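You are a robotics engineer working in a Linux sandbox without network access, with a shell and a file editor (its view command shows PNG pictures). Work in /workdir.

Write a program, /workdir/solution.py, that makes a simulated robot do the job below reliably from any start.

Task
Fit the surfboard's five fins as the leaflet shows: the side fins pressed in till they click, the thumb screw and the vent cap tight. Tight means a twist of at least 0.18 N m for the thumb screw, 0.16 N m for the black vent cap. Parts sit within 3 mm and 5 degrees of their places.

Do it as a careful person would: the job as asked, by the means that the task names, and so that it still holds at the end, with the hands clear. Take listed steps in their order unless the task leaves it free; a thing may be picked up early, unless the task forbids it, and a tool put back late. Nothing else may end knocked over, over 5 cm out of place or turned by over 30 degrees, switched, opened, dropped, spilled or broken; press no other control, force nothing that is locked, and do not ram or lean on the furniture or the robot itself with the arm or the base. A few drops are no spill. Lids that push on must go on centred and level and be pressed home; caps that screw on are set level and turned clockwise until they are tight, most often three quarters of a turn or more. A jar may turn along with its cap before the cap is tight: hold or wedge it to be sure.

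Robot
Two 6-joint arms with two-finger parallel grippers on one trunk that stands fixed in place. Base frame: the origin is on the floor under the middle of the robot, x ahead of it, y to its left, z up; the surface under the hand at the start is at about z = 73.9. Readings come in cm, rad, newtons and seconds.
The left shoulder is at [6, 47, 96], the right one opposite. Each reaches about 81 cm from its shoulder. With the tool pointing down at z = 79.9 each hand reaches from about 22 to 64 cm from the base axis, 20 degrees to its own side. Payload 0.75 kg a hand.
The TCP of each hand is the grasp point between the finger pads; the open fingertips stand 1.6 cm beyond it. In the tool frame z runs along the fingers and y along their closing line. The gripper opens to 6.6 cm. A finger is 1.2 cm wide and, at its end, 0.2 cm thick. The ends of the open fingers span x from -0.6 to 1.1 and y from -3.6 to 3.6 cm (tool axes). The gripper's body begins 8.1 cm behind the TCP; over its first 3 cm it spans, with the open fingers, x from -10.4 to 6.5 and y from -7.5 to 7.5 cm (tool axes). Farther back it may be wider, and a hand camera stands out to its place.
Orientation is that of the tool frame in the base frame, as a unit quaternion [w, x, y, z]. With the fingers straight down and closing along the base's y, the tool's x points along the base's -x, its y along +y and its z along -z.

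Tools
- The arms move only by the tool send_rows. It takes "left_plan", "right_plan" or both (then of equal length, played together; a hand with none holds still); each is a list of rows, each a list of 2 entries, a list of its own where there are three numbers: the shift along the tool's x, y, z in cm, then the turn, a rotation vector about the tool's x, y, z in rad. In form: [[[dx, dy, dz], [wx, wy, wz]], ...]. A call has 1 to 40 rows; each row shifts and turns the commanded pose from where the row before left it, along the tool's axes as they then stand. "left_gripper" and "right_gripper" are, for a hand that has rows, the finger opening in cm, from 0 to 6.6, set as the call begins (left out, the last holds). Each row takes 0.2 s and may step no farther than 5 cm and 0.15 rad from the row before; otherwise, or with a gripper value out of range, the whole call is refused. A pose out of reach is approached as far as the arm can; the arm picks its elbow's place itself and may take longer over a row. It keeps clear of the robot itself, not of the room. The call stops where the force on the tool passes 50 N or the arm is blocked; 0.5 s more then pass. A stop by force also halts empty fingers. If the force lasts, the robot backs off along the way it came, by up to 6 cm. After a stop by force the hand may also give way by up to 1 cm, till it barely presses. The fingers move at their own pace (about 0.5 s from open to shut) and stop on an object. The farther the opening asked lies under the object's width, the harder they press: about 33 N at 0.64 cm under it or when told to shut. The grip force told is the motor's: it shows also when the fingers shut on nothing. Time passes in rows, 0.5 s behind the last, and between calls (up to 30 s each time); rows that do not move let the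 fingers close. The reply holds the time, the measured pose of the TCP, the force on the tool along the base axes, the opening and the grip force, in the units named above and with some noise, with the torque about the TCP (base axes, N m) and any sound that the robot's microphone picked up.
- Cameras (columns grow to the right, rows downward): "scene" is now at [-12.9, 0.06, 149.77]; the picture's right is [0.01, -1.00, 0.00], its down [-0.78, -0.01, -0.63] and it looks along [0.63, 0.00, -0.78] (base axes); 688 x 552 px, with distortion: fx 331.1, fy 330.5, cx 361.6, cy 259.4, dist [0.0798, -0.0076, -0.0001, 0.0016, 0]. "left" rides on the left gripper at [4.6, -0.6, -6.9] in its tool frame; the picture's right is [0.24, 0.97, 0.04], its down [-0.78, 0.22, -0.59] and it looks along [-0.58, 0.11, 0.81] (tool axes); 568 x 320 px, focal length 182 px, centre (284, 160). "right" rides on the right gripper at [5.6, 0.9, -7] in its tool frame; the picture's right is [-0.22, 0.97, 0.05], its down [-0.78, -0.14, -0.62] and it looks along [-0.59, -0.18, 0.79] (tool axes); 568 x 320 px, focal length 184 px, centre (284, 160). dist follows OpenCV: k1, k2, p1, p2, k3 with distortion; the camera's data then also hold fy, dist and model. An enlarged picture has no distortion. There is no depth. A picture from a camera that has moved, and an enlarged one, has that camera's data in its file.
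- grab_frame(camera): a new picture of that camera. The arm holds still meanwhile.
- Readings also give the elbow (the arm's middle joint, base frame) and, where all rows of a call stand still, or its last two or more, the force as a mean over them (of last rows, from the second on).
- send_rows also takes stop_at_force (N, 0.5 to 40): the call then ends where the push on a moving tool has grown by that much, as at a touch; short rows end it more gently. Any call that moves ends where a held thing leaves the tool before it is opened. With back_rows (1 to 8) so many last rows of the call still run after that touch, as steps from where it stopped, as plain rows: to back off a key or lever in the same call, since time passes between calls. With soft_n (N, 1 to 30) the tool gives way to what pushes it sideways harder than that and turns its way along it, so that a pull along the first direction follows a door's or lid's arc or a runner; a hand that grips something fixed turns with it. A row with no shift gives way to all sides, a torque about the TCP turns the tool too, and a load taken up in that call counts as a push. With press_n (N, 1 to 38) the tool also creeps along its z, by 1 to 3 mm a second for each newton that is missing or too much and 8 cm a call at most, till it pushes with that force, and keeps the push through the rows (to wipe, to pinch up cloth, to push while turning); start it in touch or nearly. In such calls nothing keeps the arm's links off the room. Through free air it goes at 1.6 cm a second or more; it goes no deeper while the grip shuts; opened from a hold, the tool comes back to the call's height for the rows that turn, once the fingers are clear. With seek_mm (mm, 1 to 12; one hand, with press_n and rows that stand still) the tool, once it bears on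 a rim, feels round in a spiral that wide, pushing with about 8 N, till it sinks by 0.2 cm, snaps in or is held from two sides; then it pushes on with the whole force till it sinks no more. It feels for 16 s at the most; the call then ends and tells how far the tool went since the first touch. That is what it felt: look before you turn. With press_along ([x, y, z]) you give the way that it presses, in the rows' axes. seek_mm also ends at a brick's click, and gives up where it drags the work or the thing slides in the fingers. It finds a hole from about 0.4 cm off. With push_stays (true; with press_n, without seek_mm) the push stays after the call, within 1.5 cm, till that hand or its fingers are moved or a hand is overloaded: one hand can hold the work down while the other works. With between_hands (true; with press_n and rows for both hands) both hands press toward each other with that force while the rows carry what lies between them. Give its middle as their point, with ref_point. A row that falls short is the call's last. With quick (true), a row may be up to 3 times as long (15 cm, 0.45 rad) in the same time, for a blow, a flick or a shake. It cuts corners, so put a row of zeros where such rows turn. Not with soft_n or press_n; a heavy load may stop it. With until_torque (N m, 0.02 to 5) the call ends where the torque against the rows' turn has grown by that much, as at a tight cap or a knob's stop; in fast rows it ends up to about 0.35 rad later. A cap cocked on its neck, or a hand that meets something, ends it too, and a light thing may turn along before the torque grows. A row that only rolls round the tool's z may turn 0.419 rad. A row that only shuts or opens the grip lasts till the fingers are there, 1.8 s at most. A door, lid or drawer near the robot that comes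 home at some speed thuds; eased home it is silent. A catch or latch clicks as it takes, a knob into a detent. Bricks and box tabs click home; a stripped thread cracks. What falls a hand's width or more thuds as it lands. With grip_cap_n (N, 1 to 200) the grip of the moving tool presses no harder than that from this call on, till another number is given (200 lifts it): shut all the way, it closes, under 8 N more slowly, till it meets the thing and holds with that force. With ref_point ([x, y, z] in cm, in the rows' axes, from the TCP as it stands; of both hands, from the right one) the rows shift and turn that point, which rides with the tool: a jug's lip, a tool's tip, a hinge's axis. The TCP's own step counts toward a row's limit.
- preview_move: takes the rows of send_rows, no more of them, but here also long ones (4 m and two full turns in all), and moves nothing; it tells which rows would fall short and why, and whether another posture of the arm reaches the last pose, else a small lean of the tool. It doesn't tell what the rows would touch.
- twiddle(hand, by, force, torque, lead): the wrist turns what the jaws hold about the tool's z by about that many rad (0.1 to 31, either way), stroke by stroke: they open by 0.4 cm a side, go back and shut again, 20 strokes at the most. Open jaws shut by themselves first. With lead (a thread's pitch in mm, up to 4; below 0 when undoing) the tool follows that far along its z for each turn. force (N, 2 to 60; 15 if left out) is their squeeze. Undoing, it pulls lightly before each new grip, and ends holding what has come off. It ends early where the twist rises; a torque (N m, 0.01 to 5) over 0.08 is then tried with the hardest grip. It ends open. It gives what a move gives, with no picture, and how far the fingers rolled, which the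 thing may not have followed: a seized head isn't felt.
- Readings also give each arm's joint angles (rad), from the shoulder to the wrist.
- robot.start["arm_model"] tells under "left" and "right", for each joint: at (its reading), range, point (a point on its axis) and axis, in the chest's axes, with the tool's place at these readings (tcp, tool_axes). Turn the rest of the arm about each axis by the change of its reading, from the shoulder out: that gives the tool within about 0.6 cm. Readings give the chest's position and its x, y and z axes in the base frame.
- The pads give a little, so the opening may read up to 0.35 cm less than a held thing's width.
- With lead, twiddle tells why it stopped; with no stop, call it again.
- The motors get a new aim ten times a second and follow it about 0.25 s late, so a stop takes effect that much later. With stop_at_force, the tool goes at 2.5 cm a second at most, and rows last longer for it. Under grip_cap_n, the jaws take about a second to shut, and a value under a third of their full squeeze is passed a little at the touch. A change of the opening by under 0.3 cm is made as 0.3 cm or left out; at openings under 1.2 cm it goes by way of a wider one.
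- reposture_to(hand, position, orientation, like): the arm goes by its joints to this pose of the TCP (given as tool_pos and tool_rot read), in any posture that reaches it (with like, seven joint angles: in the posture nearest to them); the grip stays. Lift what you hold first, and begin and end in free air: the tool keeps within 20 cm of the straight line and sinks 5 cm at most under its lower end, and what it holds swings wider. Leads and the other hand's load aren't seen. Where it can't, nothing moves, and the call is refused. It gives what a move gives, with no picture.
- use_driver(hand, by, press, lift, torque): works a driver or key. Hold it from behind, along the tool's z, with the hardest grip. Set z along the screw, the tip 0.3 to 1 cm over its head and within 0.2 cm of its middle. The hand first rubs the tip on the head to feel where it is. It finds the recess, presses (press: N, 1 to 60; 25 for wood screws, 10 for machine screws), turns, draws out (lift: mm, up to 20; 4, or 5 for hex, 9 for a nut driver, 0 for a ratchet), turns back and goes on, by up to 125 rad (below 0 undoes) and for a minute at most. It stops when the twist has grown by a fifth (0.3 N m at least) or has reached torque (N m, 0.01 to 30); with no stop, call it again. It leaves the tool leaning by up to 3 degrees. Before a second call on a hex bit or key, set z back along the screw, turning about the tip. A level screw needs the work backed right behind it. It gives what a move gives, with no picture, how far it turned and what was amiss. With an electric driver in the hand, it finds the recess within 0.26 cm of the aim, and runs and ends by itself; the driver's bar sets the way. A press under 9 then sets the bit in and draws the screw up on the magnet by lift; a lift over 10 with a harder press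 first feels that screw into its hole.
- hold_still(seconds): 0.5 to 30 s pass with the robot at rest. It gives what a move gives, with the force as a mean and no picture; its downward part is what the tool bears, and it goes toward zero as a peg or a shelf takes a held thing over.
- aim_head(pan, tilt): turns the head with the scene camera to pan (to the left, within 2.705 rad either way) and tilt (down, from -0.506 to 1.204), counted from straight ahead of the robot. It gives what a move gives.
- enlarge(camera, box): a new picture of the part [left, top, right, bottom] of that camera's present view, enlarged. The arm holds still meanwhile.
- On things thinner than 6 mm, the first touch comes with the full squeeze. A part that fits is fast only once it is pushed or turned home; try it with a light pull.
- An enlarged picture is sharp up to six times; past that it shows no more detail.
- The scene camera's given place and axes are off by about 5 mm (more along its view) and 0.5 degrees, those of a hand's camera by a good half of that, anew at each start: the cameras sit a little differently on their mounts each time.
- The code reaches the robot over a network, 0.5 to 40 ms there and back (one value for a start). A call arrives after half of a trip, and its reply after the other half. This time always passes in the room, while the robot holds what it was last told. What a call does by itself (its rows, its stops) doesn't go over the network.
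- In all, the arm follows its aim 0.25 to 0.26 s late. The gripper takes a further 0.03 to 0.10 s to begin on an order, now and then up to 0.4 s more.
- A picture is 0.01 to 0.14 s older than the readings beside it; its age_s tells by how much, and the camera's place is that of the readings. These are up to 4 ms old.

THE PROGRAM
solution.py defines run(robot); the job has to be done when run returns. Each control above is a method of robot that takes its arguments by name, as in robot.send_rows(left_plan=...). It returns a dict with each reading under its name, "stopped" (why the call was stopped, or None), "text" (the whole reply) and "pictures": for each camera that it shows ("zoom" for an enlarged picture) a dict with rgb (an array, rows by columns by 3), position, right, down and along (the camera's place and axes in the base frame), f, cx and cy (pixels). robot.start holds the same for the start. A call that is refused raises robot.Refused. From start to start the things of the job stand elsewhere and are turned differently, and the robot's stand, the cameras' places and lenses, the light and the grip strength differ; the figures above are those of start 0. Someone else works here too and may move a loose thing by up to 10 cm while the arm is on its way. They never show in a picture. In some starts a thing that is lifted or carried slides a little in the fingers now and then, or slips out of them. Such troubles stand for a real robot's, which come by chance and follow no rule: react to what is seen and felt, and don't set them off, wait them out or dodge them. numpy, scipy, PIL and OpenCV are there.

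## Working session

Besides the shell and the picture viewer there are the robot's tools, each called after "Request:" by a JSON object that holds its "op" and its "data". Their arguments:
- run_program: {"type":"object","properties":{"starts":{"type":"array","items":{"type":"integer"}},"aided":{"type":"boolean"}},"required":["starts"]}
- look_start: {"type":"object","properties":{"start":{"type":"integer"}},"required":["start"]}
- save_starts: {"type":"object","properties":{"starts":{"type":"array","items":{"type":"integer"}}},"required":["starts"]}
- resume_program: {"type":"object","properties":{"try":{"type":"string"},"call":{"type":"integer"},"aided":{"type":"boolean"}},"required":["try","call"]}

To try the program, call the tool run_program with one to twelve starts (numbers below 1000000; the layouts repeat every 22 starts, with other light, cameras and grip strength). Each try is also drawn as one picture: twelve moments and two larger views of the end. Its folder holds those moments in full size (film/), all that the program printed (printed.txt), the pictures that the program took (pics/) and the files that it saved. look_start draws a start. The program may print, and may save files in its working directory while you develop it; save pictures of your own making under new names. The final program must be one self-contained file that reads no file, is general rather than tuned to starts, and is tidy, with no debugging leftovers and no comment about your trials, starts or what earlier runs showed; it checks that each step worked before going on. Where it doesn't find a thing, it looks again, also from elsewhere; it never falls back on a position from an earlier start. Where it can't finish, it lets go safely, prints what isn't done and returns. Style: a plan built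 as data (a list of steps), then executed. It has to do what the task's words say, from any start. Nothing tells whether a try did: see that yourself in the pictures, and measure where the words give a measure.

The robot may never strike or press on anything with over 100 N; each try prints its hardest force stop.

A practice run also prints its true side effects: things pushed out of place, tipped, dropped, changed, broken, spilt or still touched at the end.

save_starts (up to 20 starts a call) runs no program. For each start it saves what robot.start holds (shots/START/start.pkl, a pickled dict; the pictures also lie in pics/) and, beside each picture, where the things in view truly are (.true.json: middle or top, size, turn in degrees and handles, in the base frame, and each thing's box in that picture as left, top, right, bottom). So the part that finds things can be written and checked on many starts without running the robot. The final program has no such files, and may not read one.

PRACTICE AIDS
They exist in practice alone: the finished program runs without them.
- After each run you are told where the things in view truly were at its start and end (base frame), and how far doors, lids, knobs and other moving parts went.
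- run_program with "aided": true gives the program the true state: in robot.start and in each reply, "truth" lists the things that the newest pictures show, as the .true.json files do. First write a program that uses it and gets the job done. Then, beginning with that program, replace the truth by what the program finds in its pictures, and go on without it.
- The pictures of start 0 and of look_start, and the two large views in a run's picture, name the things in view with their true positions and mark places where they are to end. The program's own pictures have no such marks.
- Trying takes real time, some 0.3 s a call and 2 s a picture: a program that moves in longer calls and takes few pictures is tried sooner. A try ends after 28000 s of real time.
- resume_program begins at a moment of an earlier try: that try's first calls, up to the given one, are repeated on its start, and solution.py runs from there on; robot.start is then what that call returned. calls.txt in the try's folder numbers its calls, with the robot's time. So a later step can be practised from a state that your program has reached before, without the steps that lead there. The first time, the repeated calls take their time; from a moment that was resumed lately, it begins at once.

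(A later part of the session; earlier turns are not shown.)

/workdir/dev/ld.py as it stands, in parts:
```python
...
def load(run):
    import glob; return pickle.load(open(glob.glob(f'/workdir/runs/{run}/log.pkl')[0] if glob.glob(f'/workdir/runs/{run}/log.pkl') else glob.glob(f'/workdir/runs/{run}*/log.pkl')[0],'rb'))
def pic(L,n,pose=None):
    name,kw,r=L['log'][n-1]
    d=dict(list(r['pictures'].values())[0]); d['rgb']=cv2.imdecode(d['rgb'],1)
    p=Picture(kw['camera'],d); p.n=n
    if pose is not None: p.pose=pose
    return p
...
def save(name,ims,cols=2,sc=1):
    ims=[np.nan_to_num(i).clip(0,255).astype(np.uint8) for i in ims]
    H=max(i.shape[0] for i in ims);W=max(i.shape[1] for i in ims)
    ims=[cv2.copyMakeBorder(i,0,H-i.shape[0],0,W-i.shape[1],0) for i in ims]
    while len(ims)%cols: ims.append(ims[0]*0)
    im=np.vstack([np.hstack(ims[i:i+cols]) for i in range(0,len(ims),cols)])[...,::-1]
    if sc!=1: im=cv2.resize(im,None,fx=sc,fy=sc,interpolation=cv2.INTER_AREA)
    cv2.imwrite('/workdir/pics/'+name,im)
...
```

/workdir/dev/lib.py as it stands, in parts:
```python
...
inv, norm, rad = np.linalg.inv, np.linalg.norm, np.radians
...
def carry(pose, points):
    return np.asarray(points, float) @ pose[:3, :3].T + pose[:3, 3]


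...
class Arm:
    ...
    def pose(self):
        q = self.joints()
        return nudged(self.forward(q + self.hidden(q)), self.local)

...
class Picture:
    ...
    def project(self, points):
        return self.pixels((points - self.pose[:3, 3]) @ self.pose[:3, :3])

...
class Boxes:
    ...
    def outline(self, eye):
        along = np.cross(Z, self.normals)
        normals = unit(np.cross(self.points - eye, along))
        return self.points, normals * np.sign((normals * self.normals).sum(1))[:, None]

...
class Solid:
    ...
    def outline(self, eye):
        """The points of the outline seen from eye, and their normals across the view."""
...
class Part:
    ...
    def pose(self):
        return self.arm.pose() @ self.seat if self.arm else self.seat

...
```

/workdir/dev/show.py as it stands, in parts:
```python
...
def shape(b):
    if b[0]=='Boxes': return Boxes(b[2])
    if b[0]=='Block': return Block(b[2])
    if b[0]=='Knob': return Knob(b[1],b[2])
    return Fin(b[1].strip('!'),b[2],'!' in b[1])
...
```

Request:
{"op": "run_program", "data": {"starts": [72,80,81,82,83,84,85,86,87,88,89,90]}}

```text
start 72: the program ran to its end; ended at 1139 s after 763 calls; force stops 0; side effects: none; picture: runs/039_start72/film.png
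truly, at the start (base frame, cm): red centre fin middle [61.5, -5.2, 83.9], turned -88.0 degrees; orange fin middle [35.7, -8.4, 82.8], turned -88.0 degrees; orange fin middle [42.1, -8.2, 82.8], turned -88.0 degrees; yellow fin middle [48.4, -7.6, 81.4], turned -88.0 degrees; yellow fin middle [54.7, -7.4, 81.4], turned -88.0 degrees; thumb screw middle [54.7, -26.0, 77.7], turned -73.0 degrees; black vent cap middle [60.6, -28.2, 77.7], turned -154.0 degrees; fin holder middle [48.4, -6.6, 76.4], turned -88.0 degrees; screw holder middle [57.6, -27.1, 76.2], turned -111.0 degrees
truly, at the end (base frame, cm): red centre fin middle [51.5, 17.6, 90.7], turned -88.0 degrees; orange fin middle [32.7, -8.7, 82.8], turned -89.0 degrees; orange fin middle [39.2, -8.4, 82.8], turned -89.0 degrees; yellow fin middle [45.5, -8.0, 81.4], turned -89.0 degrees; yellow fin middle [51.9, -7.8, 81.4], turned -89.0 degrees; thumb screw middle [51.2, 27.3, 85.1], turned -30.0 degrees; black vent cap middle [50.8, 41.5, 84.7], turned -176.0 degrees
put the screw holder back: something has slipped out of the right hand
put the screw holder back: the screw holder is not to be seen
put the screw holder back: the screw holder is not to be seen
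put the screw holder back: the screw holder is not to be seen
GAVE UP put the screw holder back

start 80: the program ran to its end; ended at 985 s after 609 calls; force stops 0; side effects: none; picture: runs/039_start80/film.png
truly, at the start (base frame, cm): red centre fin middle [57.8, 0.0, 83.2], turned -74.0 degrees; orange fin middle [35.5, -8.6, 82.2], turned -74.0 degrees; orange fin middle [41.1, -7.0, 82.2], turned -74.0 degrees; yellow fin middle [46.7, -5.1, 80.9], turned -74.0 degrees; yellow fin middle [52.3, -3.4, 80.9], turned -74.0 degrees; thumb screw middle [42.4, -24.3, 77.5], turned 21.0 degrees; black vent cap middle [48.1, -25.7, 77.5], turned -1.0 degrees; fin holder middle [46.4, -4.1, 76.2], turned -74.0 degrees; screw holder middle [45.3, -25.0, 76.1], turned -104.0 degrees
truly, at the end (base frame, cm): red centre fin middle [50.3, 16.8, 89.4], turned -90.0 degrees; orange fin middle [30.5, -10.4, 82.2], turned -74.0 degrees; orange fin middle [36.2, -8.7, 82.2], turned -75.0 degrees; yellow fin middle [41.7, -6.8, 80.9], turned -75.0 degrees; yellow fin middle [47.4, -5.3, 80.9], turned -75.0 degrees; thumb screw middle [50.4, 25.7, 84.3], turned -81.0 degrees; black vent cap middle [50.7, 39.3, 84.5], turned -53.0 degrees
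tighten the vent cap: the vent cap is not to be seen in its hole
tighten the vent cap: the vent cap is not to be seen in its hole
tighten the vent cap: the vent cap is not to be seen in its hole
tighten the vent cap: the vent cap is not to be seen in its hole
GAVE UP tighten the vent cap

start 81: the program ran to its end; ended at 1483 s after 942 calls; force stops 0; side effects: none; picture: runs/039_start81/film.png
truly, at the start (base frame, cm): red centre fin middle [62.3, -9.8, 82.3], turned -102.0 degrees; orange fin middle [38.6, -6.8, 81.3], turned -102.0 degrees; orange fin middle [44.3, -8.0, 81.3], turned -102.0 degrees; yellow fin middle [50.1, -9.0, 80.0], turned -102.0 degrees; yellow fin middle [55.7, -10.2, 80.0], turned -102.0 degrees; thumb screw middle [43.0, -26.0, 76.6], turned 43.0 degrees; black vent cap middle [48.3, -23.8, 76.6], turned -30.0 degrees; screw holder middle [45.7, -24.9, 75.3], turned -68.0 degrees; fin holder middle [50.3, -8.0, 75.4], turned -102.0 degrees
truly, at the end (base frame, cm): red centre fin middle [55.0, 18.6, 88.5], turned -93.0 degrees; orange fin middle [38.6, -6.8, 81.3], turned -102.0 degrees; orange fin middle [44.3, -8.0, 81.3], turned -102.0 degrees; yellow fin middle [50.1, -9.0, 80.0], turned -102.0 degrees; yellow fin middle [61.0, 21.6, 83.1], turned -93.0 degrees; thumb screw middle [55.5, 27.4, 83.4], turned -39.0 degrees; black vent cap middle [56.1, 40.4, 83.1], turned 122.0 degrees; screw holder middle [45.8, -24.9, 75.3], turned -68.0 degrees
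bring the screw holder within reach: something has slipped out of the right hand
press the far rear fin till it clicks: the yellow fin is not home
press the far rear fin till it clicks: the yellow fin lies out of reach
press the far rear fin till it clicks: the yellow fin lies out of reach
press the far rear fin till it clicks: the yellow fin lies out of reach
GAVE UP press the far rear fin till it clicks

start 82: the program ran to its end; ended at 1617 s after 1114 calls; force stops 0; side effects: none; picture: runs/039_start82/film.png
truly, at the start (base frame, cm): red centre fin middle [55.9, -2.7, 82.8], turned -89.0 degrees; orange fin middle [32.5, -5.3, 81.8], turned -89.0 degrees; orange fin middle [38.2, -5.1, 81.8], turned -89.0 degrees; yellow fin middle [44.0, -4.7, 80.5], turned -89.0 degrees; yellow fin middle [49.7, -4.6, 80.5], turned -89.0 degrees; thumb screw middle [32.6, -27.1, 77.2], turned -162.0 degrees; black vent cap middle [38.0, -29.2, 77.2], turned 168.0 degrees; fin holder middle [44.0, -3.8, 76.0], turned -89.0 degrees; screw holder middle [35.3, -28.2, 75.9], turned -111.0 degrees
truly, at the end (base frame, cm): red centre fin middle [50.8, 16.2, 89.0], turned -90.0 degrees; orange fin middle [36.4, 30.9, 88.0], turned -90.0 degrees; orange fin middle [65.2, 30.9, 88.0], turned -90.0 degrees; yellow fin middle [40.1, 18.7, 86.7], turned -90.0 degrees; yellow fin middle [61.5, 18.7, 86.7], turned -90.0 degrees; thumb screw middle [50.8, 24.9, 83.9], turned -168.0 degrees; black vent cap middle [50.8, 37.9, 83.6], turned -54.0 degrees; screw holder middle [35.5, -28.2, 75.9], turned -111.0 degrees
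DONE

start 83: the program ran to its end; ended at 198 s after 132 calls; force stops 0; side effects: none; picture: runs/039_start83/film.png
truly, at the start (base frame, cm): red centre fin middle [54.7, -1.8, 83.1], turned -84.0 degrees; orange fin middle [31.2, -6.4, 82.1], turned -84.0 degrees; orange fin middle [37.0, -5.8, 82.1], turned -84.0 degrees; yellow fin middle [42.8, -4.9, 80.8], turned -84.0 degrees; yellow fin middle [48.6, -4.2, 80.8], turned -84.0 degrees; thumb screw middle [45.0, -22.9, 77.4], turned -148.0 degrees; black vent cap middle [50.8, -21.8, 77.4], turned 152.0 degrees; fin holder middle [42.7, -3.9, 76.1], turned -84.0 degrees; screw holder middle [47.9, -22.4, 76.0], turned -80.0 degrees; leaflet middle [71.5, -13.6, 88.6], turned -96.0 degrees
truly, at the end (base frame, cm): red centre fin middle [56.3, -24.2, 83.0], turned -84.0 degrees; orange fin middle [31.2, -6.4, 82.1], turned -84.0 degrees; orange fin middle [37.0, -5.8, 82.1], turned -84.0 degrees; yellow fin middle [42.8, -4.9, 80.8], turned -84.0 degrees; yellow fin middle [48.6, -4.2, 80.8], turned -84.0 degrees; thumb screw middle [45.0, -22.9, 77.4], turned -148.0 degrees; black vent cap middle [50.8, -21.8, 77.4], turned 152.0 degrees; screw holder middle [47.9, -22.4, 76.0], turned -80.0 degrees
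set the red centre fin in: something has slipped out of the right hand
set the red centre fin in: the red fin lies out of reach
set the red centre fin in: the red fin lies out of reach
set the red centre fin in: the red fin lies out of reach
GAVE UP set the red centre fin in

start 84: the program ran to its end; ended at 1574 s after 1003 calls; force stops 0; side effects: none; picture: runs/039_start84/film.png
truly, at the start (base frame, cm): red centre fin middle [57.8, 0.1, 82.5], turned -84.0 degrees; orange fin middle [32.1, -5.1, 81.4], turned -84.0 degrees; orange fin middle [38.4, -4.4, 81.4], turned -84.0 degrees; yellow fin middle [44.8, -3.4, 80.0], turned -84.0 degrees; yellow fin middle [51.1, -2.6, 80.0], turned -84.0 degrees; thumb screw middle [34.8, -21.0, 76.3], turned 161.0 degrees; black vent cap middle [40.3, -17.7, 76.3], turned 62.0 degrees; screw holder middle [37.5, -19.4, 74.8], turned -59.0 degrees; fin holder middle [44.6, -2.3, 74.9], turned -84.0 degrees
truly, at the end (base frame, cm): red centre fin middle [48.6, 22.4, 89.3], turned -83.0 degrees; orange fin middle [30.8, 36.8, 88.3], turned -83.0 degrees; orange fin middle [62.5, 40.6, 88.3], turned -83.0 degrees; yellow fin middle [36.4, 23.8, 86.8], turned -83.0 degrees; yellow fin middle [60.1, 26.7, 86.8], turned -83.0 degrees; thumb screw middle [47.4, 32.1, 83.7], turned -52.0 degrees; black vent cap middle [45.7, 46.4, 83.3], turned 44.0 degrees; screw holder middle [37.8, -19.3, 74.8], turned -59.0 degrees
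DONE

start 85: the program ran to its end; ended at 1687 s after 1119 calls; force stops 0; side effects: none; picture: runs/039_start85/film.png
truly, at the start (base frame, cm): red centre fin middle [60.4, -6.2, 83.1], turned -90.0 degrees; orange fin middle [36.3, -8.3, 82.1], turned -90.0 degrees; orange fin middle [42.2, -8.3, 82.1], turned -90.0 degrees; yellow fin middle [48.1, -8.0, 80.8], turned -90.0 degrees; yellow fin middle [54.0, -8.0, 80.8], turned -90.0 degrees; thumb screw middle [39.7, -20.4, 77.4], turned 160.0 degrees; black vent cap middle [45.1, -22.9, 77.4], turned 56.0 degrees; fin holder middle [48.1, -7.0, 76.1], turned -90.0 degrees; screw holder middle [42.4, -21.6, 76.0], turned -115.0 degrees
truly, at the end (base frame, cm): red centre fin middle [52.0, 21.3, 89.4], turned -87.0 degrees; orange fin middle [36.7, 35.7, 88.4], turned -88.0 degrees; orange fin middle [66.1, 37.0, 88.4], turned -88.0 degrees; yellow fin middle [41.0, 23.4, 87.1], turned -87.0 degrees; yellow fin middle [62.9, 24.4, 87.1], turned -87.0 degrees; thumb screw middle [51.7, 30.2, 84.2], turned 105.0 degrees; black vent cap middle [51.1, 43.5, 83.9], turned -157.0 degrees; screw holder middle [42.5, -24.3, 76.0], turned -100.0 degrees
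DONE

start 86: the program ran to its end; ended at 2168 s after 1404 calls; force stops 0; side effects: none; picture: runs/039_start86/film.png
truly, at the start (base frame, cm): red centre fin middle [62.7, -15.9, 80.9], turned -122.0 degrees; orange fin middle [42.5, -5.5, 79.9], turned -122.0 degrees; orange fin middle [47.2, -8.5, 79.9], turned -122.0 degrees; yellow fin middle [52.0, -11.2, 78.7], turned -122.0 degrees; yellow fin middle [56.7, -14.1, 78.7], turned -122.0 degrees; thumb screw middle [38.4, -30.2, 75.5], turned -175.0 degrees; black vent cap middle [43.8, -29.3, 75.5], turned 166.0 degrees; screw holder middle [41.1, -29.7, 74.2], turned -81.0 degrees; fin holder middle [52.5, -10.4, 74.3], turned -122.0 degrees
truly, at the end (base frame, cm): red centre fin middle [51.4, 14.0, 86.8], turned -94.0 degrees; orange fin middle [38.6, 29.1, 85.9], turned -94.0 degrees; orange fin middle [66.3, 27.1, 85.9], turned -94.0 degrees; yellow fin middle [41.3, 17.2, 84.7], turned -94.0 degrees; yellow fin middle [61.9, 15.7, 84.7], turned -94.0 degrees; thumb screw middle [52.1, 22.4, 82.0], turned 14.0 degrees; black vent cap middle [52.9, 34.9, 81.6], turned 54.0 degrees; screw holder middle [41.2, -29.7, 74.2], turned -81.0 degrees
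DONE

start 87: the program ran to its end; ended at 1856 s after 1177 calls; force stops 0; side effects: none; picture: runs/039_start87/film.png
truly, at the start (base frame, cm): red centre fin middle [52.9, 3.7, 82.0], turned -93.0 degrees; orange fin middle [29.4, 2.7, 81.0], turned -93.0 degrees; orange fin middle [35.1, 2.4, 81.0], turned -93.0 degrees; yellow fin middle [40.8, 2.5, 79.7], turned -93.0 degrees; yellow fin middle [46.6, 2.2, 79.7], turned -93.0 degrees; thumb screw middle [49.8, -14.0, 76.4], turned -127.0 degrees; black vent cap middle [54.4, -17.5, 76.4], turned -89.0 degrees; fin holder middle [40.9, 3.4, 75.1], turned -93.0 degrees; screw holder middle [52.1, -15.8, 75.0], turned -127.0 degrees
truly, at the end (base frame, cm): red centre fin middle [51.1, 20.7, 88.1], turned -94.0 degrees; orange fin middle [37.7, 36.3, 87.1], turned -94.0 degrees; orange fin middle [66.3, 34.5, 87.1], turned -94.0 degrees; yellow fin middle [40.5, 23.9, 85.9], turned -94.0 degrees; yellow fin middle [61.9, 22.6, 85.9], turned -94.0 degrees; thumb screw middle [51.6, 29.5, 83.1], turned -31.0 degrees; black vent cap middle [52.4, 42.4, 82.7], turned -111.0 degrees
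put the screw holder back: something has slipped out of the right hand
DONE

start 88: the program ran to its end; ended at 452 s after 298 calls; force stops 0; side effects: none; picture: runs/039_start88/film.png
truly, at the start (base frame, cm): red centre fin middle [54.3, 4.2, 81.8], turned -90.0 degrees; orange fin middle [31.4, 2.2, 80.9], turned -90.0 degrees; orange fin middle [37.0, 2.2, 80.9], turned -90.0 degrees; yellow fin middle [42.6, 2.5, 79.6], turned -90.0 degrees; yellow fin middle [48.2, 2.5, 79.6], turned -90.0 degrees; thumb screw middle [29.5, -14.4, 76.4], turned -139.0 degrees; black vent cap middle [34.9, -12.8, 76.4], turned 54.0 degrees; screw holder middle [32.2, -13.6, 75.0], turned -73.0 degrees; fin holder middle [42.6, 3.4, 75.1], turned -90.0 degrees
truly, at the end (base frame, cm): red centre fin middle [48.5, 24.4, 87.8], turned -87.0 degrees; orange fin middle [31.4, 2.2, 80.9], turned -90.0 degrees; orange fin middle [37.0, 2.2, 80.9], turned -90.0 degrees; yellow fin middle [42.6, 2.5, 79.6], turned -90.0 degrees; yellow fin middle [48.2, 2.5, 79.6], turned -90.0 degrees; thumb screw middle [44.6, 28.9, 83.9], turned -82.0 degrees; black vent cap middle [41.3, 18.7, 84.8], turned 130.0 degrees
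tighten the thumb screw: the left hand does not hold the thumb screw
tighten the thumb screw: the left hand does not hold the thumb screw
tighten the thumb screw: the left hand does not hold the thumb screw
tighten the thumb screw: the left hand does not hold the thumb screw
GAVE UP tighten the thumb screw

start 89: the program ran to its end; ended at 6522 s after 4543 calls; force stops 0; side effects: none; picture: runs/039_start89/film.png
truly, at the start (base frame, cm): red centre fin middle [54.8, -4.9, 81.4], turned -89.0 degrees; orange fin middle [31.9, -7.3, 80.4], turned -89.0 degrees; orange fin middle [37.5, -7.2, 80.4], turned -89.0 degrees; yellow fin middle [43.1, -6.8, 79.2], turned -89.0 degrees; yellow fin middle [48.8, -6.7, 79.2], turned -89.0 degrees; thumb screw middle [48.5, -23.2, 75.9], turned -1.0 degrees; black vent cap middle [53.1, -20.0, 75.9], turned 69.0 degrees; fin holder middle [43.1, -5.9, 74.7], turned -89.0 degrees; screw holder middle [50.8, -21.6, 74.6], turned -55.0 degrees
truly, at the end (base frame, cm): red centre fin middle [49.1, 21.1, 87.4], turned -88.0 degrees; orange fin middle [31.9, -7.3, 80.4], turned -89.0 degrees; orange fin middle [37.5, -7.2, 80.4], turned -89.0 degrees; yellow fin middle [43.1, -6.8, 79.2], turned -89.0 degrees; yellow fin middle [48.8, -6.7, 79.2], turned -89.0 degrees; thumb screw middle [48.7, 29.7, 82.5], turned 110.0 degrees; black vent cap middle [42.2, 13.9, 84.3], turned 129.0 degrees
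tighten the thumb screw: the thumb screw does not come tight
tighten the thumb screw: the thumb screw does not come tight
tighten the thumb screw: the thumb screw does not come tight
tighten the thumb screw: the thumb screw does not come tight
GAVE UP tighten the thumb screw

start 90: the program ran to its end; ended at 2140 s after 1371 calls; force stops 0; side effects: none; picture: runs/039_start90/film.png
truly, at the start (base frame, cm): red centre fin middle [60.5, -6.5, 82.2], turned -86.0 degrees; orange fin middle [37.5, -10.0, 81.2], turned -86.0 degrees; orange fin middle [43.2, -9.7, 81.2], turned -86.0 degrees; yellow fin middle [48.8, -9.0, 80.0], turned -87.0 degrees; yellow fin middle [54.5, -8.6, 80.0], turned -86.0 degrees; thumb screw middle [37.4, -24.3, 76.7], turned -58.0 degrees; black vent cap middle [42.7, -26.5, 76.7], turned -79.0 degrees; screw holder middle [40.1, -25.4, 75.4], turned -113.0 degrees; fin holder middle [48.7, -8.1, 75.5], turned -86.0 degrees
truly, at the end (base frame, cm): red centre fin middle [49.4, 19.6, 88.3], turned -89.0 degrees; orange fin middle [34.9, 33.8, 87.3], turned -89.0 degrees; orange fin middle [63.3, 34.5, 87.3], turned -89.0 degrees; yellow fin middle [38.8, 21.9, 86.1], turned -89.0 degrees; yellow fin middle [60.0, 22.4, 86.1], turned -88.0 degrees; thumb screw middle [49.2, 28.3, 83.3], turned -61.0 degrees; black vent cap middle [48.9, 41.1, 83.0], turned 109.0 degrees; screw holder middle [40.2, -25.4, 75.4], turned -112.0 degrees
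DONE
```

```bash
cd /workdir; sed -n '/set the thumb screw in/,$p' runs/039_start88/out.txt | cut -c1-160 | head -90; cat dev/show.py
```

```text
STEP #167 set the thumb screw in
take #196 screw left [0.35 0.06 1.12][-112.4 -0.2 179.7] 2.12
held #203 screw slid [0.82 0.08 0.63][ -0. -11.2 0. ] local [-0.02 -0.1 0.1 ] 41 [0.58 0.46] [0.54 0.61]
#209 f 0 [0.01 0.08 0.04][ 0.1 -0.1 0.4] F [ 0 -2 2]
#210 f 0 [-0. 0.14 -0.32][ 0.2 -0.1 0.4] F [ 1 -1 1]
#211 f 0 [-0.02 0.07 -0.65][ 0.2 -0.1 0. ] F [-2 2 4]
sink screw True 0.65
#212 f 0 [-0.02 0.08 -0.66][ 0.2 -0.1 0. ] F [-3 1 7]
sink screw False 0.66
STEP #214 tighten the thumb screw
TROUBLE #225 the left hand does not hold the thumb screw ['tighten', 'g', 'clasp', 'check_hold']
TROUBLE #242 the left hand does not hold the thumb screw ['tighten', 'g', 'clasp', 'check_hold']
TROUBLE #261 the left hand does not hold the thumb screw ['tighten', 'g', 'clasp', 'check_hold']
TROUBLE #283 the left hand does not hold the thumb screw ['tighten', 'g', 'clasp', 'check_hold']
GAVE UP
cpu 23.94
from ld import *
import sys
# show.py run cols scale fit-indices...   (no indices: list the fits)
L=load(sys.argv[1]); F=L['fits']
def shape(b):
    if b[0]=='Boxes': return Boxes(b[2])
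    if b[0]=='Block': return Block(b[2])
    if b[0]=='Knob': return Knob(b[1],b[2])
    return Fin(b[1].strip('!'),b[2],'!' in b[1])
if __name__=='__main__':
  if len(sys.argv)<4:
    lo,hi=map(int,sys.argv[2].split('-')) if len(sys.argv)>2 else (0,9999)
    for i,f in enumerate(F):
        if lo<=f['n']<=hi: print(i,'#%d'%f['n'],[p[1][0] for p in f['pics']],[(b[1] or b[0],{k[0]:round(float(v),2) for k,v in b[6].items()}) for b in f['bodies']])
  else:
    ims=[]
    for a in sys.argv[4:]:
        if a[0]=='#': p=pic(L,int(a[1:])); im=p.rgb.astype(np.uint8); cv2.putText(im,a,(3,16),0,.6,(255,0,255),2); ims.append(im); continue
        first=a.endswith('s'); i=int(a.rstrip('s')); f=F[i]
        for n,cam,before,after in f['pics']:
            im=draw(pic(L,n,before if first else after),[Body(shape(b),b[3] if first else b[4]) for b in f['bodies']],f['reaches'][0 if first else -1]); cv2.putText(im,'%s #%d'%(a,n),(3,16),0,.6,(255,0,255),2); ims.append(im)
    save('a.png',ims,int(sys.argv[2]),float(sys.argv[3]))
```

```bash
cd /workdir; sed -n '/set the thumb screw in/,$p' runs/039_start89/out.txt | cut -c1-160 | head -32; cd dev; python show.py 039_start88 175-226 | cut -c1-110 | awk 'NR<8||NR>44'
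```

```text
STEP #169 set the thumb screw in
take #195 screw left [ 0.14 -0.07 1.43][-114.5 0.2 180. ] 2.17
held #203 screw slid [ 0.05 0.13 -0.07][-0. 0. 0.] local [-0.06 0.01 -0.08] 1 [0.8 0.52] [0.8 0.52]
#211 f 0 [ 0.01 -0.07 -0.1 ][ 0.1 0.2 -0.2] F [1 0 1]
#212 f 0 [ 0.07 -0.09 -0.26][-0.1 -0. -0.3] F [1 0 2]
#213 f 0 [ 0.11 0.01 -0.44][-0. -0. -0.2] F [2 0 1]
#214 f 0 [-0. -0.04 -0.72][ 0.2 0.2 -0.1] F [0 1 1]
sink screw True 0.72
#215 f 0 [ 0.04 -0.06 -0.92][ 0. 0.1 -0.2] F [1 0 2]
#216 f 0 [-0.02 0.01 -1.08][ 0.1 0.2 -0.2] F [0 1 7]
#217 f 0 [ 0. 0.01 -1.09][ 0.1 0.2 -0.2] F [-3 1 12]
sink screw False 1.09
STEP #219 tighten the thumb screw
take #229 screw left [0.14 0.03 1.28][ -41. -0.2 -179.8] 2.17
stroke 5.70 [0.12 0.04 1.18] h 1.78
take #244 screw left [ 0.2 -0.01 1.27][-40.1 0.1 179.9] 2.17
stroke 5.71 [0.17 0.03 1.22] h 1.73
take #255 screw left [0.22 0.04 1.29][ -40.1 -0.2 -179.9] 2.17
stroke 5.72 [0.19 0.06 1.19] h 1.66
take #267 screw left [0.2 0.02 1.29][-39.6 -0.1 180. ] 2.17
stroke 5.73 [0.18 0.05 1.2 ] h 1.60
take #282 screw left [0.15 0.01 1.29][ -40.4 -0.1 -179.9] 2.17
stroke 5.73 [0.12 0.05 1.24] h 1.52
take #297 screw left [0.11 0.02 1.26][ -40.5 -0. -179.9] 2.17
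#299 send_rows ['stopped in row 27 (left hand): the torque grew by the amount asked; the commanded pose is now the measured one']
stroke 3.42 [ 0.02 -0.02 1.28] h 1.44 7 8 7 13 10 9 13 9 9 12 8 12 7 14 11 10 10 11 16 10 13 16 14 13 16 15 17 16 14 11 17 18 16 16 15 18 17 13 13 14 13 14 14 1
take #368 screw left [0.25 0.01 0.78][ -39.9 0. -179.9] 2.17
stroke 0.69 [0.28 0.01 0.94] h 1.43 16 19 24 20 19 21 21 20 18 19 14 7 16 13 16 23 22 21 19 21 22 18 21 15 10 6 2 3 -1 6
take #415 screw left [0.29 0.04 1.29][-39.8 0. 179.9] 2.17
#417 send_rows ['stopped in row 2 (left hand): the torque grew by the amount asked; the commanded pose is now the measured one']
stroke 0.24 [0.29 0.04 1.3 ] h 1.42 14 15 11 8 9 7 5 0
take #435 screw left [0.24 0.03 1.38][-37.7 0. 179.9] 2.13
147 #181 ['s', 'l'] [('screw', {'s': 0.91, 'l': 0.5}), ('Boxes', {'s': 0.33, 'l': 0.09})]
148 #189 ['s', 'l'] [('screw', {'s': 0.74, 'l': 0.75}), ('Boxes', {'s': 0.29, 'l': 0.08})]
149 #203 ['s', 'l'] [('screw', {'s': 0.58, 'l': 0.46}), ('Boxes', {'s': 0.56, 'l': 0.24})]
150 #203 ['s', 'l'] [('screw', {'s': 0.41, 'l': 0.52}), ('Boxes', {'s': 0.56, 'l': 0.25})]
151 #203 ['s', 'l'] [('screw', {'s': 0.52, 'l': 0.4}), ('Boxes', {'s': 0.56, 'l': 0.24})]
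152 #203 ['s', 'l'] [('screw', {'s': 0.36, 'l': 0.27}), ('Boxes', {'s': 0.56, 'l': 0.24})]
153 #203 ['s', 'l'] [('screw', {'s': 0.39, 'l': 0.42}), ('Boxes', {'s': 0.56, 'l': 0.24})]
```

```bash
cd /workdir/dev; python - <<'E'
from ld import *
L=load('039_start88');F=L['fits']
for i,f in enumerate(F):
    if f['n']==203:
        b=f['bodies'][0]; s=sum(b[6].values())
        if s>1.0: print(i,b[6],b[4][:3,3])
    if 203<f['n']<226: print(i,f['n'],f['bodies'][0][6],f['bodies'][0][4][:3,3])
E
python show.py 039_start88 2 1.3 148 149s 149
```

```text
149 {'scene': np.float64(0.5849056603773585), 'left': np.float64(0.46153846153846156)} [47.292 33.167 86.58 ]
155 {'scene': np.float64(0.6226415094339622), 'left': np.float64(0.4423076923076923)} [47.257 33.205 86.644]
158 {'scene': np.float64(0.660377358490566), 'left': np.float64(0.43137254901960786)} [47.667 33.486 86.185]
161 {'scene': np.float64(0.6296296296296297), 'left': np.float64(0.5098039215686274)} [47.836 33.564 85.979]
163 {'scene': np.float64(0.5370370370370371), 'left': np.float64(0.6122448979591837)} [47.935 33.647 85.842]
182 {'scene': np.float64(0.5925925925925926), 'left': np.float64(0.4117647058823529)} [47.179 33.23  86.742]
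190 216 {'scene': np.float64(0.3333333333333333), 'left': np.float64(0.6530612244897959)} [47.459 33.151 84.705]
```

View /workdir/pics/a.png

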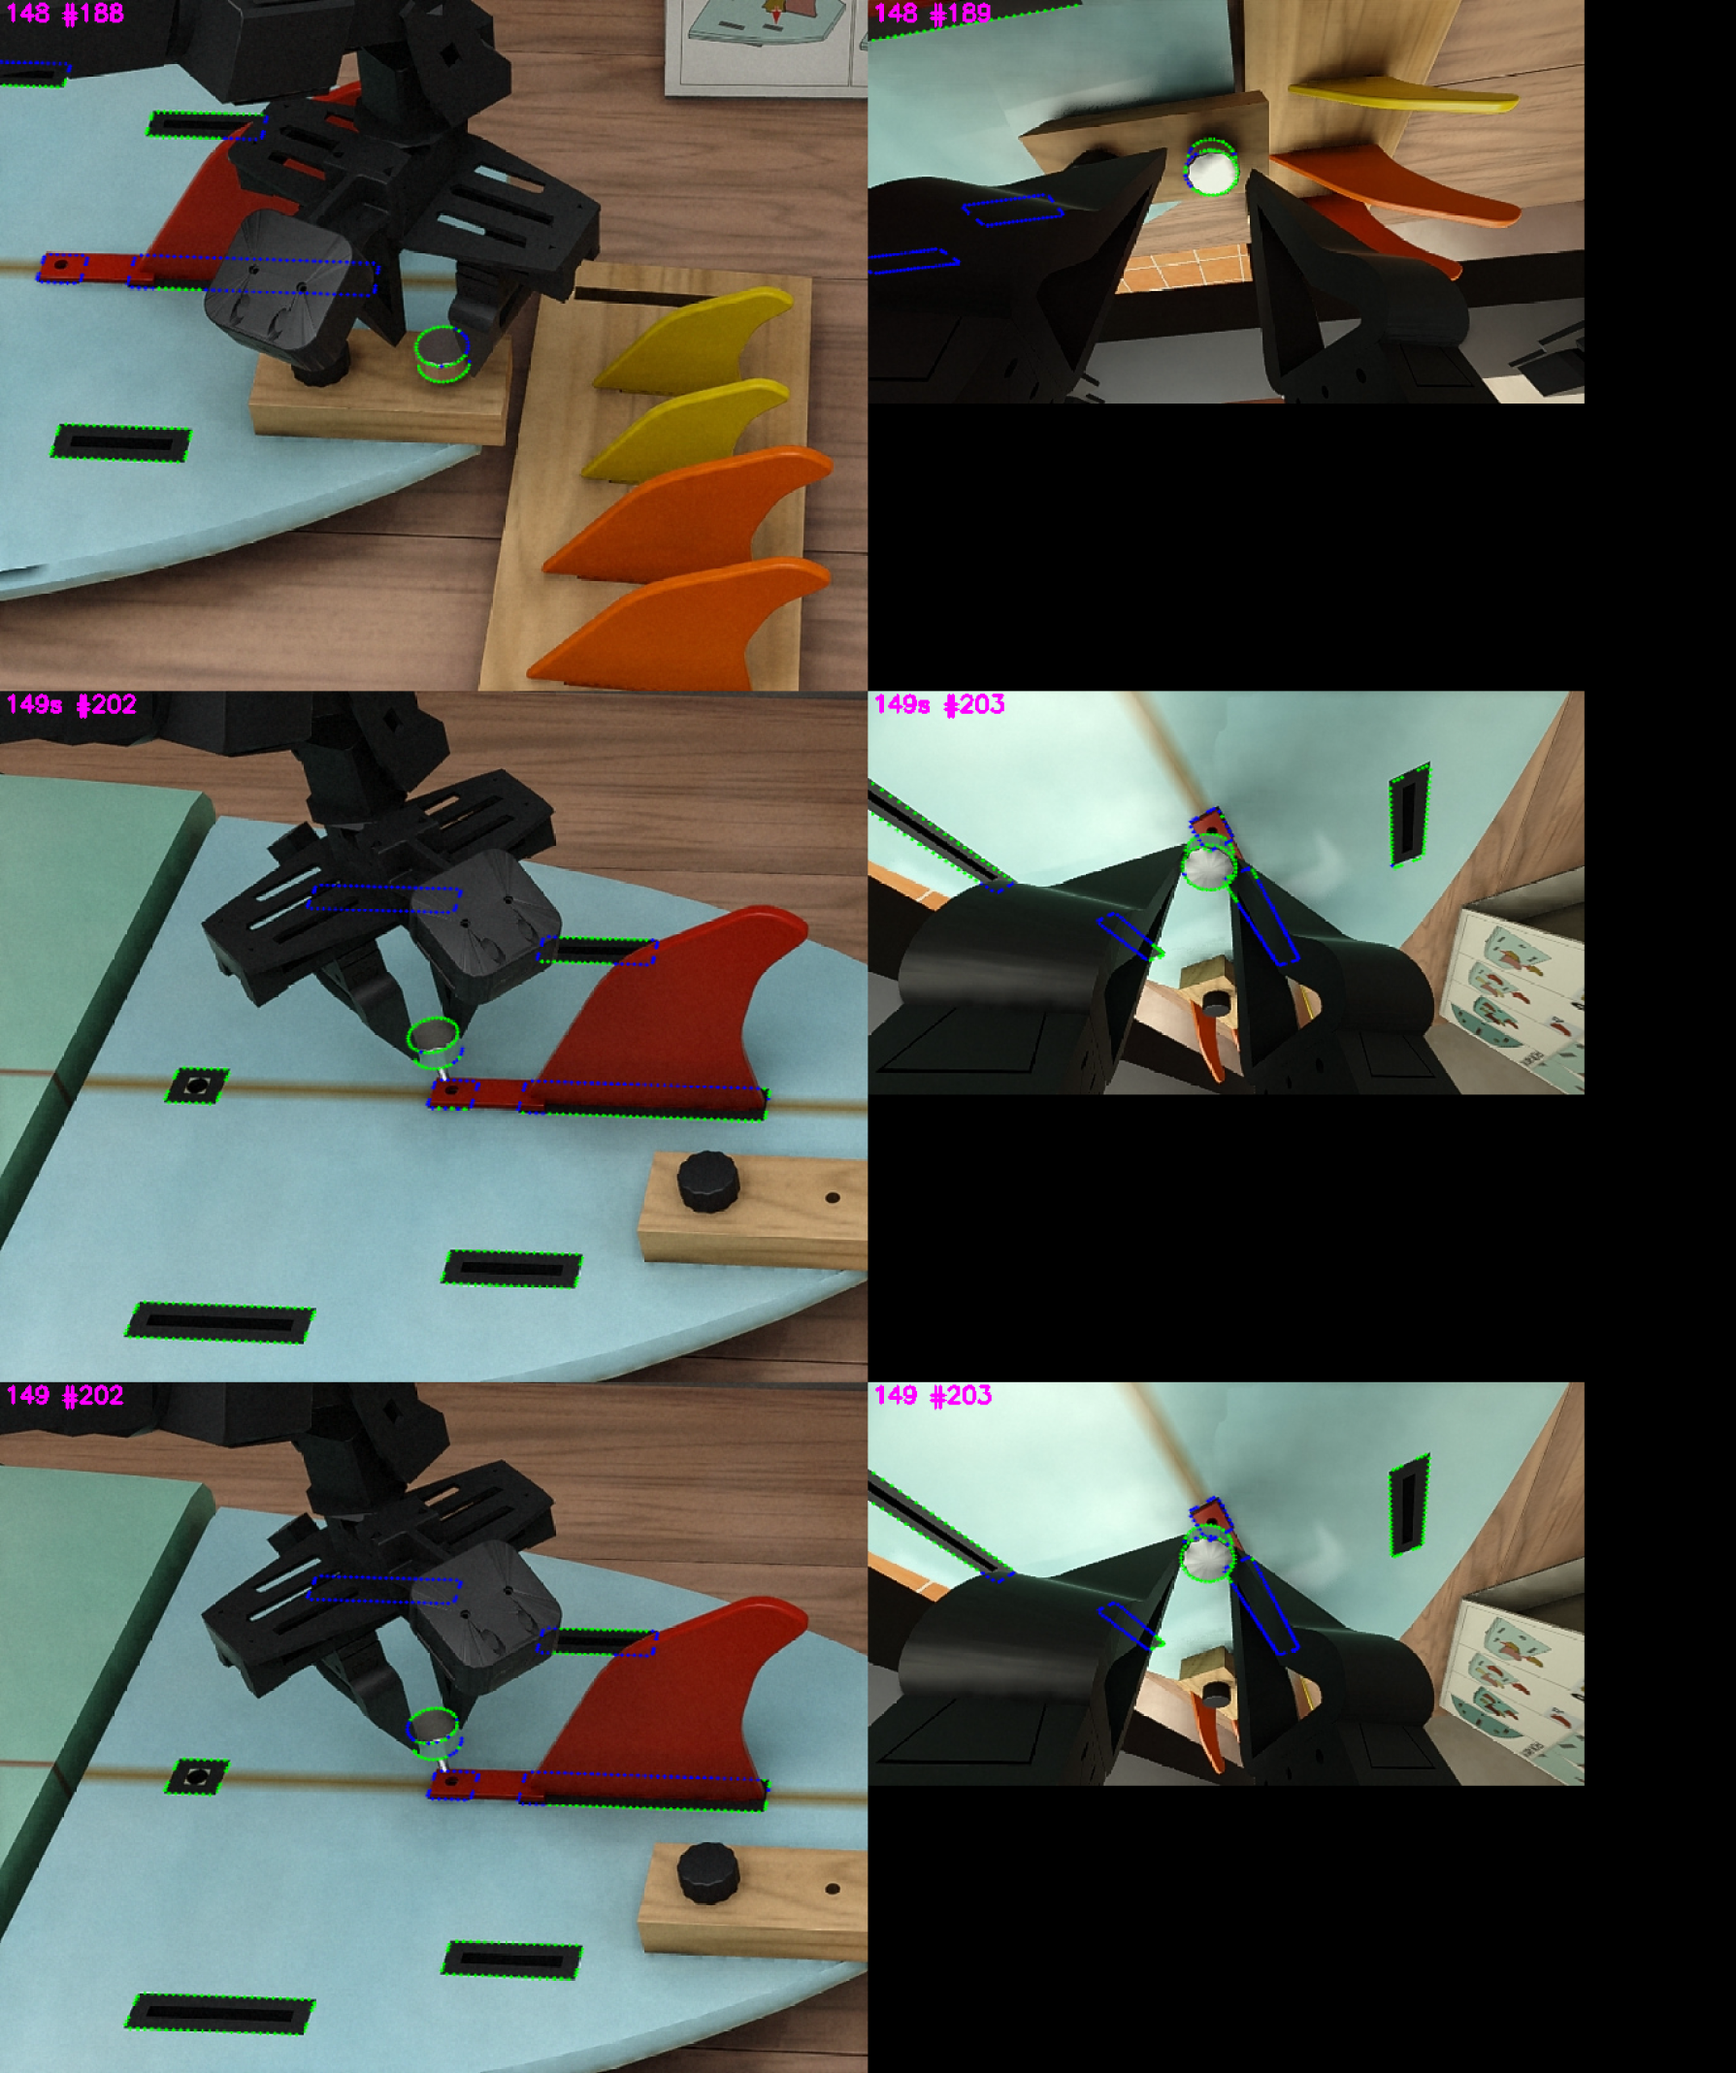

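```bash
cd /workdir/dev; cat ld.py; cat > crop.py <<'E'
from show import *
# crop.py run cols halfcm fits...  : zoomed crops round body 0
ims=[]
for a in sys.argv[4:]:
    first=a.endswith('s'); raw=a.endswith('r'); f=F[int(a.rstrip('sr'))]; b=f['bodies'][0]; P=b[3] if first else b[4]; sh=shape(b)
    for n,cam,before,after in f['pics']:
        p=pic(L,n,before if first else after); mid=carry(P,sh.points.mean(0)); c=p.project(mid); h=float(sys.argv[3])*p.focal[0]/norm(mid-p.pose[:3,3]); k=170/h
        M=np.array([[k,0,170-k*c[0]],[0,k,170-k*c[1]]]); im=cv2.warpAffine(np.nan_to_num(p.rgb),M,(340,340),flags=cv2.INTER_CUBIC); im=(255*(im.clip(0,255)/255)**.7).astype(np.uint8)
        if not raw:
            for q in p.project(carry(P,sh.outline(carry(inv(P),p.pose[:3,3]))[0])): cv2.circle(im,tuple(int(round(x)) for x in M@[*q,1]),1,(0,255,0),-1)
        cv2.putText(im,'%s #%d'%(a,n),(3,14),0,.5,(255,0,255),1); ims.append(im)
save('a.png',ims,int(sys.argv[2]),1)
E
python crop.py 039_start88 4 3.2 149r 149s 149 163 190r 190
```

```text
from lib import *
import pickle
np.set_printoptions(precision=3,suppress=True,linewidth=220)
def load(run):
    import glob; return pickle.load(open(glob.glob(f'/workdir/runs/{run}/log.pkl')[0] if glob.glob(f'/workdir/runs/{run}/log.pkl') else glob.glob(f'/workdir/runs/{run}*/log.pkl')[0],'rb'))
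def pic(L,n,pose=None):
    name,kw,r=L['log'][n-1]
    d=dict(list(r['pictures'].values())[0]); d['rgb']=cv2.imdecode(d['rgb'],1)
    p=Picture(kw['camera'],d); p.n=n
    if pose is not None: p.pose=pose
    return p
def g6(v): return str(np.asarray(v[:3]).round(2)) + str(np.degrees(v[3:]).round(1))
def p6(M): return str(M[:3, 3].round(2)) + str(Rotation.from_matrix(M[:3, :3]).as_euler('ZYX', True).round(1))
def save(name,ims,cols=2,sc=1):
    ims=[np.nan_to_num(i).clip(0,255).astype(np.uint8) for i in ims]
    H=max(i.shape[0] for i in ims);W=max(i.shape[1] for i in ims)
    ims=[cv2.copyMakeBorder(i,0,H-i.shape[0],0,W-i.shape[1],0) for i in ims]
    while len(ims)%cols: ims.append(ims[0]*0)
    im=np.vstack([np.hstack(ims[i:i+cols]) for i in range(0,len(ims),cols)])[...,::-1]
    if sc!=1: im=cv2.resize(im,None,fx=sc,fy=sc,interpolation=cv2.INTER_AREA)
    cv2.imwrite('/workdir/pics/'+name,im)
def draw(p,bodies,reach=None,sc=1):
    im=cv2.resize(p.rgb,None,fx=sc,fy=sc,interpolation=cv2.INTER_CUBIC).clip(0,255).astype(np.uint8)
    for b in bodies:
        pts,n=b.shape.outline(carry(inv(b.pose),p.pose[:3,3])); W=carry(b.pose,pts)
        ok=np.ones(len(W),bool)
        if reach: ok=find_edges(p,W,n@b.pose[:3,:3].T,reach,b.shape.fitting)[0]
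        for u,o in zip(np.clip(p.project(W),-99,9999),ok): cv2.circle(im,tuple((((u+.5)*sc-.5)*16).astype(int)),14,(0,255,0) if o else (0,0,255),-1,cv2.LINE_AA,4)
    return im
def ckload(run,which=0):
    import glob,io,zlib,base64,lib
    class U(pickle.Unpickler):
        def persistent_load(s,k): return None if k in('NONE','SPY') else getattr(lib,k)
    f=sorted(glob.glob(f'/workdir/runs/{run}/ck_*'),key=lambda x:int(x.split('ck_')[1].split('_')[0]))[which]
    return U(io.BytesIO(zlib.decompress(base64.b64decode(open(f,'rb').read())))).load()[1]
```

View /workdir/pics/a.png

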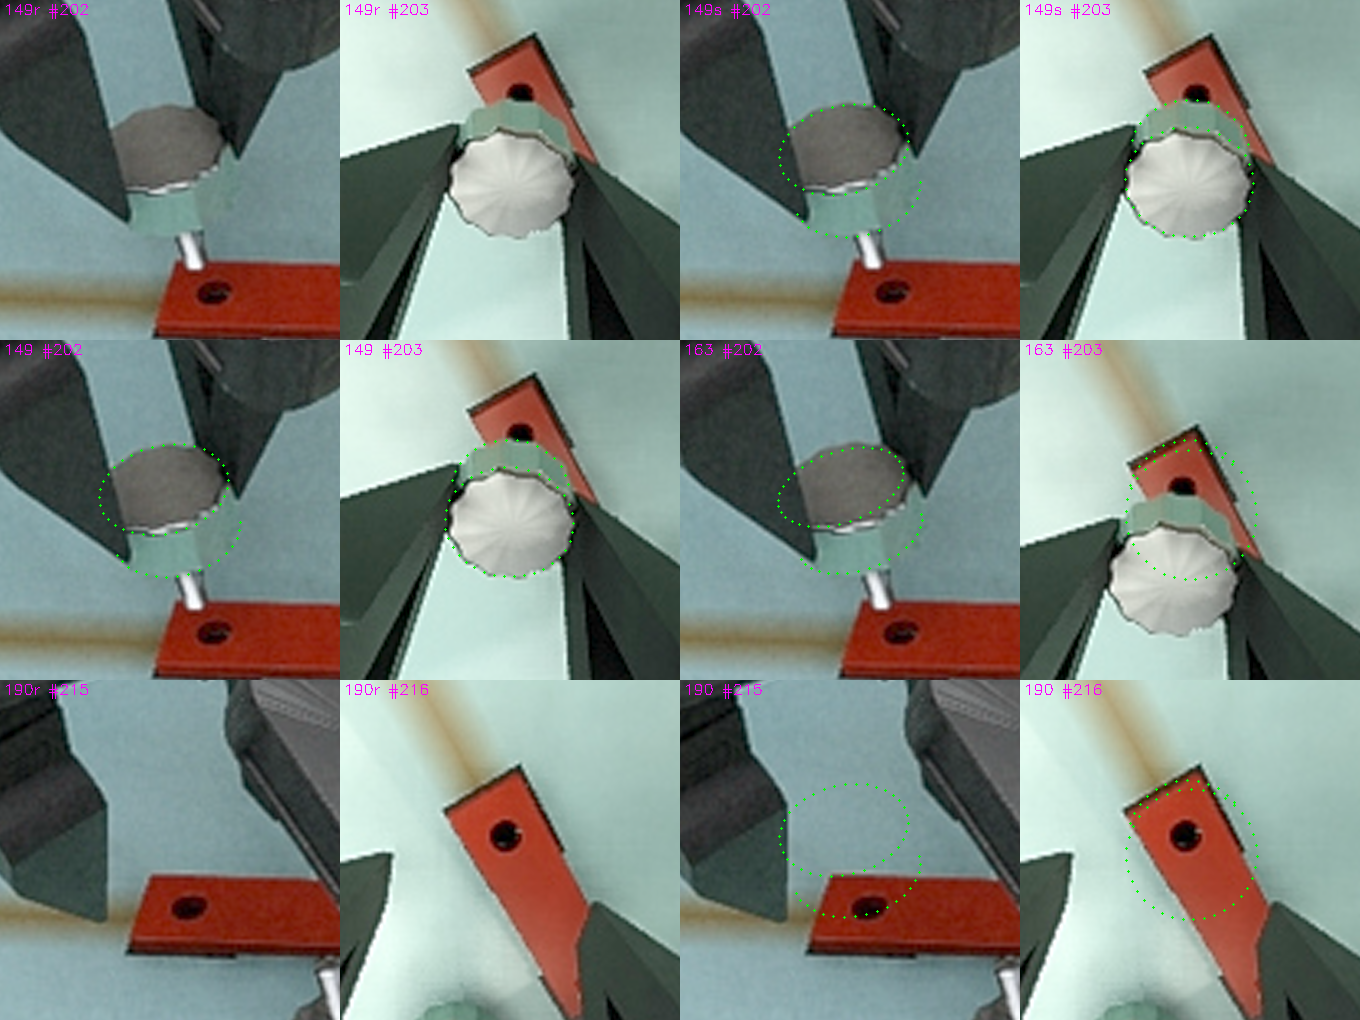

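```bash
cd /workdir; for d in runs/03[3-9]_*; do grep -HE "^held.* (screw|vent) slid" $d/out.txt; done | sed -E 's/runs\/(...)_start([0-9]+)\/out.txt:held/\1_\2/; s/local \[[^]]*\]//' | python3 -c "
import sys,re
n=0;m=0
for l in sys.stdin:
    v=[float(x) for x in re.findall(r'-?\d+\.\d*',l.split('slid')[1])]
    n+=1
    if max(map(abs,v[:3]))>.2 or max(map(abs,v[3:6]))>2: print(l.strip())
print(n)"; sed -n '/set the vent cap in/,$p' runs/039_start80/out.txt | cut -c1-260 | head -40
```

```text
033_39 #180 screw slid [ 0.04 0.21 -0.04][-0.1 -0.1 0.1]  27 [0.72 0.55] [0.72 0.57]
036_32 #231 screw slid [-0.05 -0.29 0.15][ 0.3 -0.1 -0.1]  1 [0.76 0.57] [0.76 0.57]
036_67 #503 vent slid [-0.05 0.31 -0.01][ 0. 0. -0.1]  41 [0.53 0.53] [0.56 0.56]
037_75 #197 screw slid [ 0.01 -0.05 0.33][-0.1 0.3 -0. ]  1 [0.76 0.51] [0.76 0.51]
037_75 #477 vent slid [ 0.02 -0.03 0.38][ 0. -0. -0.1]  41 [0.53 0.39] [0.58 0.42]
037_77 #211 screw slid [ 0.02 -0.12 -0.21][ 0.1 -0.1 0. ]  7 [0.72 0.51] [0.76 0.49]
039_72 #498 vent slid [-0.06 0.07 0.26][-0.1 0. -0. ]  41 [0.61 0.53] [0.61 0.58]
039_81 #550 vent slid [-0.1 0.08 0.1 ][ 0.1 11.4 -0.1]  41 [0.58 0.36] [0.61 0.44]
039_88 #203 screw slid [0.82 0.08 0.63][ -0. -11.2 0. ]  41 [0.58 0.46] [0.54 0.61]
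89
STEP #503 set the vent cap in
take #526 vent left [ 0.31 -0.04 1.24][121.2 -0.1 180. ] 2.52
held #534 vent slid [-0.05 0.06 0.02][-0.1 0.1 -0.2] local [-0.03 -0.01 -0.05] 41 [0.58 0.39] [0.61 0.39]
#547 f 0 [ 0.05 -0.13 -0.04][ 0.1 -0.1 0.1] F [1 0 2]
#548 f 0 [ 0.09 -0.15 -0.24][ 0. -0.1 0. ] F [0 0 6]
sink vent True 0.24
#549 f 0 [ 0.13 -0.14 -0.24][ 0.1 -0.2 0. ] F [-1 0 6]
sink vent False 0.24
STEP #551 tighten the vent cap
TROUBLE #553 the vent cap is not to be seen in its hole ['tighten', 'see_set', 'measure']
TROUBLE #566 the vent cap is not to be seen in its hole ['tighten', 'see_set', 'measure']
TROUBLE #579 the vent cap is not to be seen in its hole ['tighten', 'see_set', 'measure']
TROUBLE #592 the vent cap is not to be seen in its hole ['tighten', 'see_set', 'measure']
GAVE UP
cpu 28.69
```

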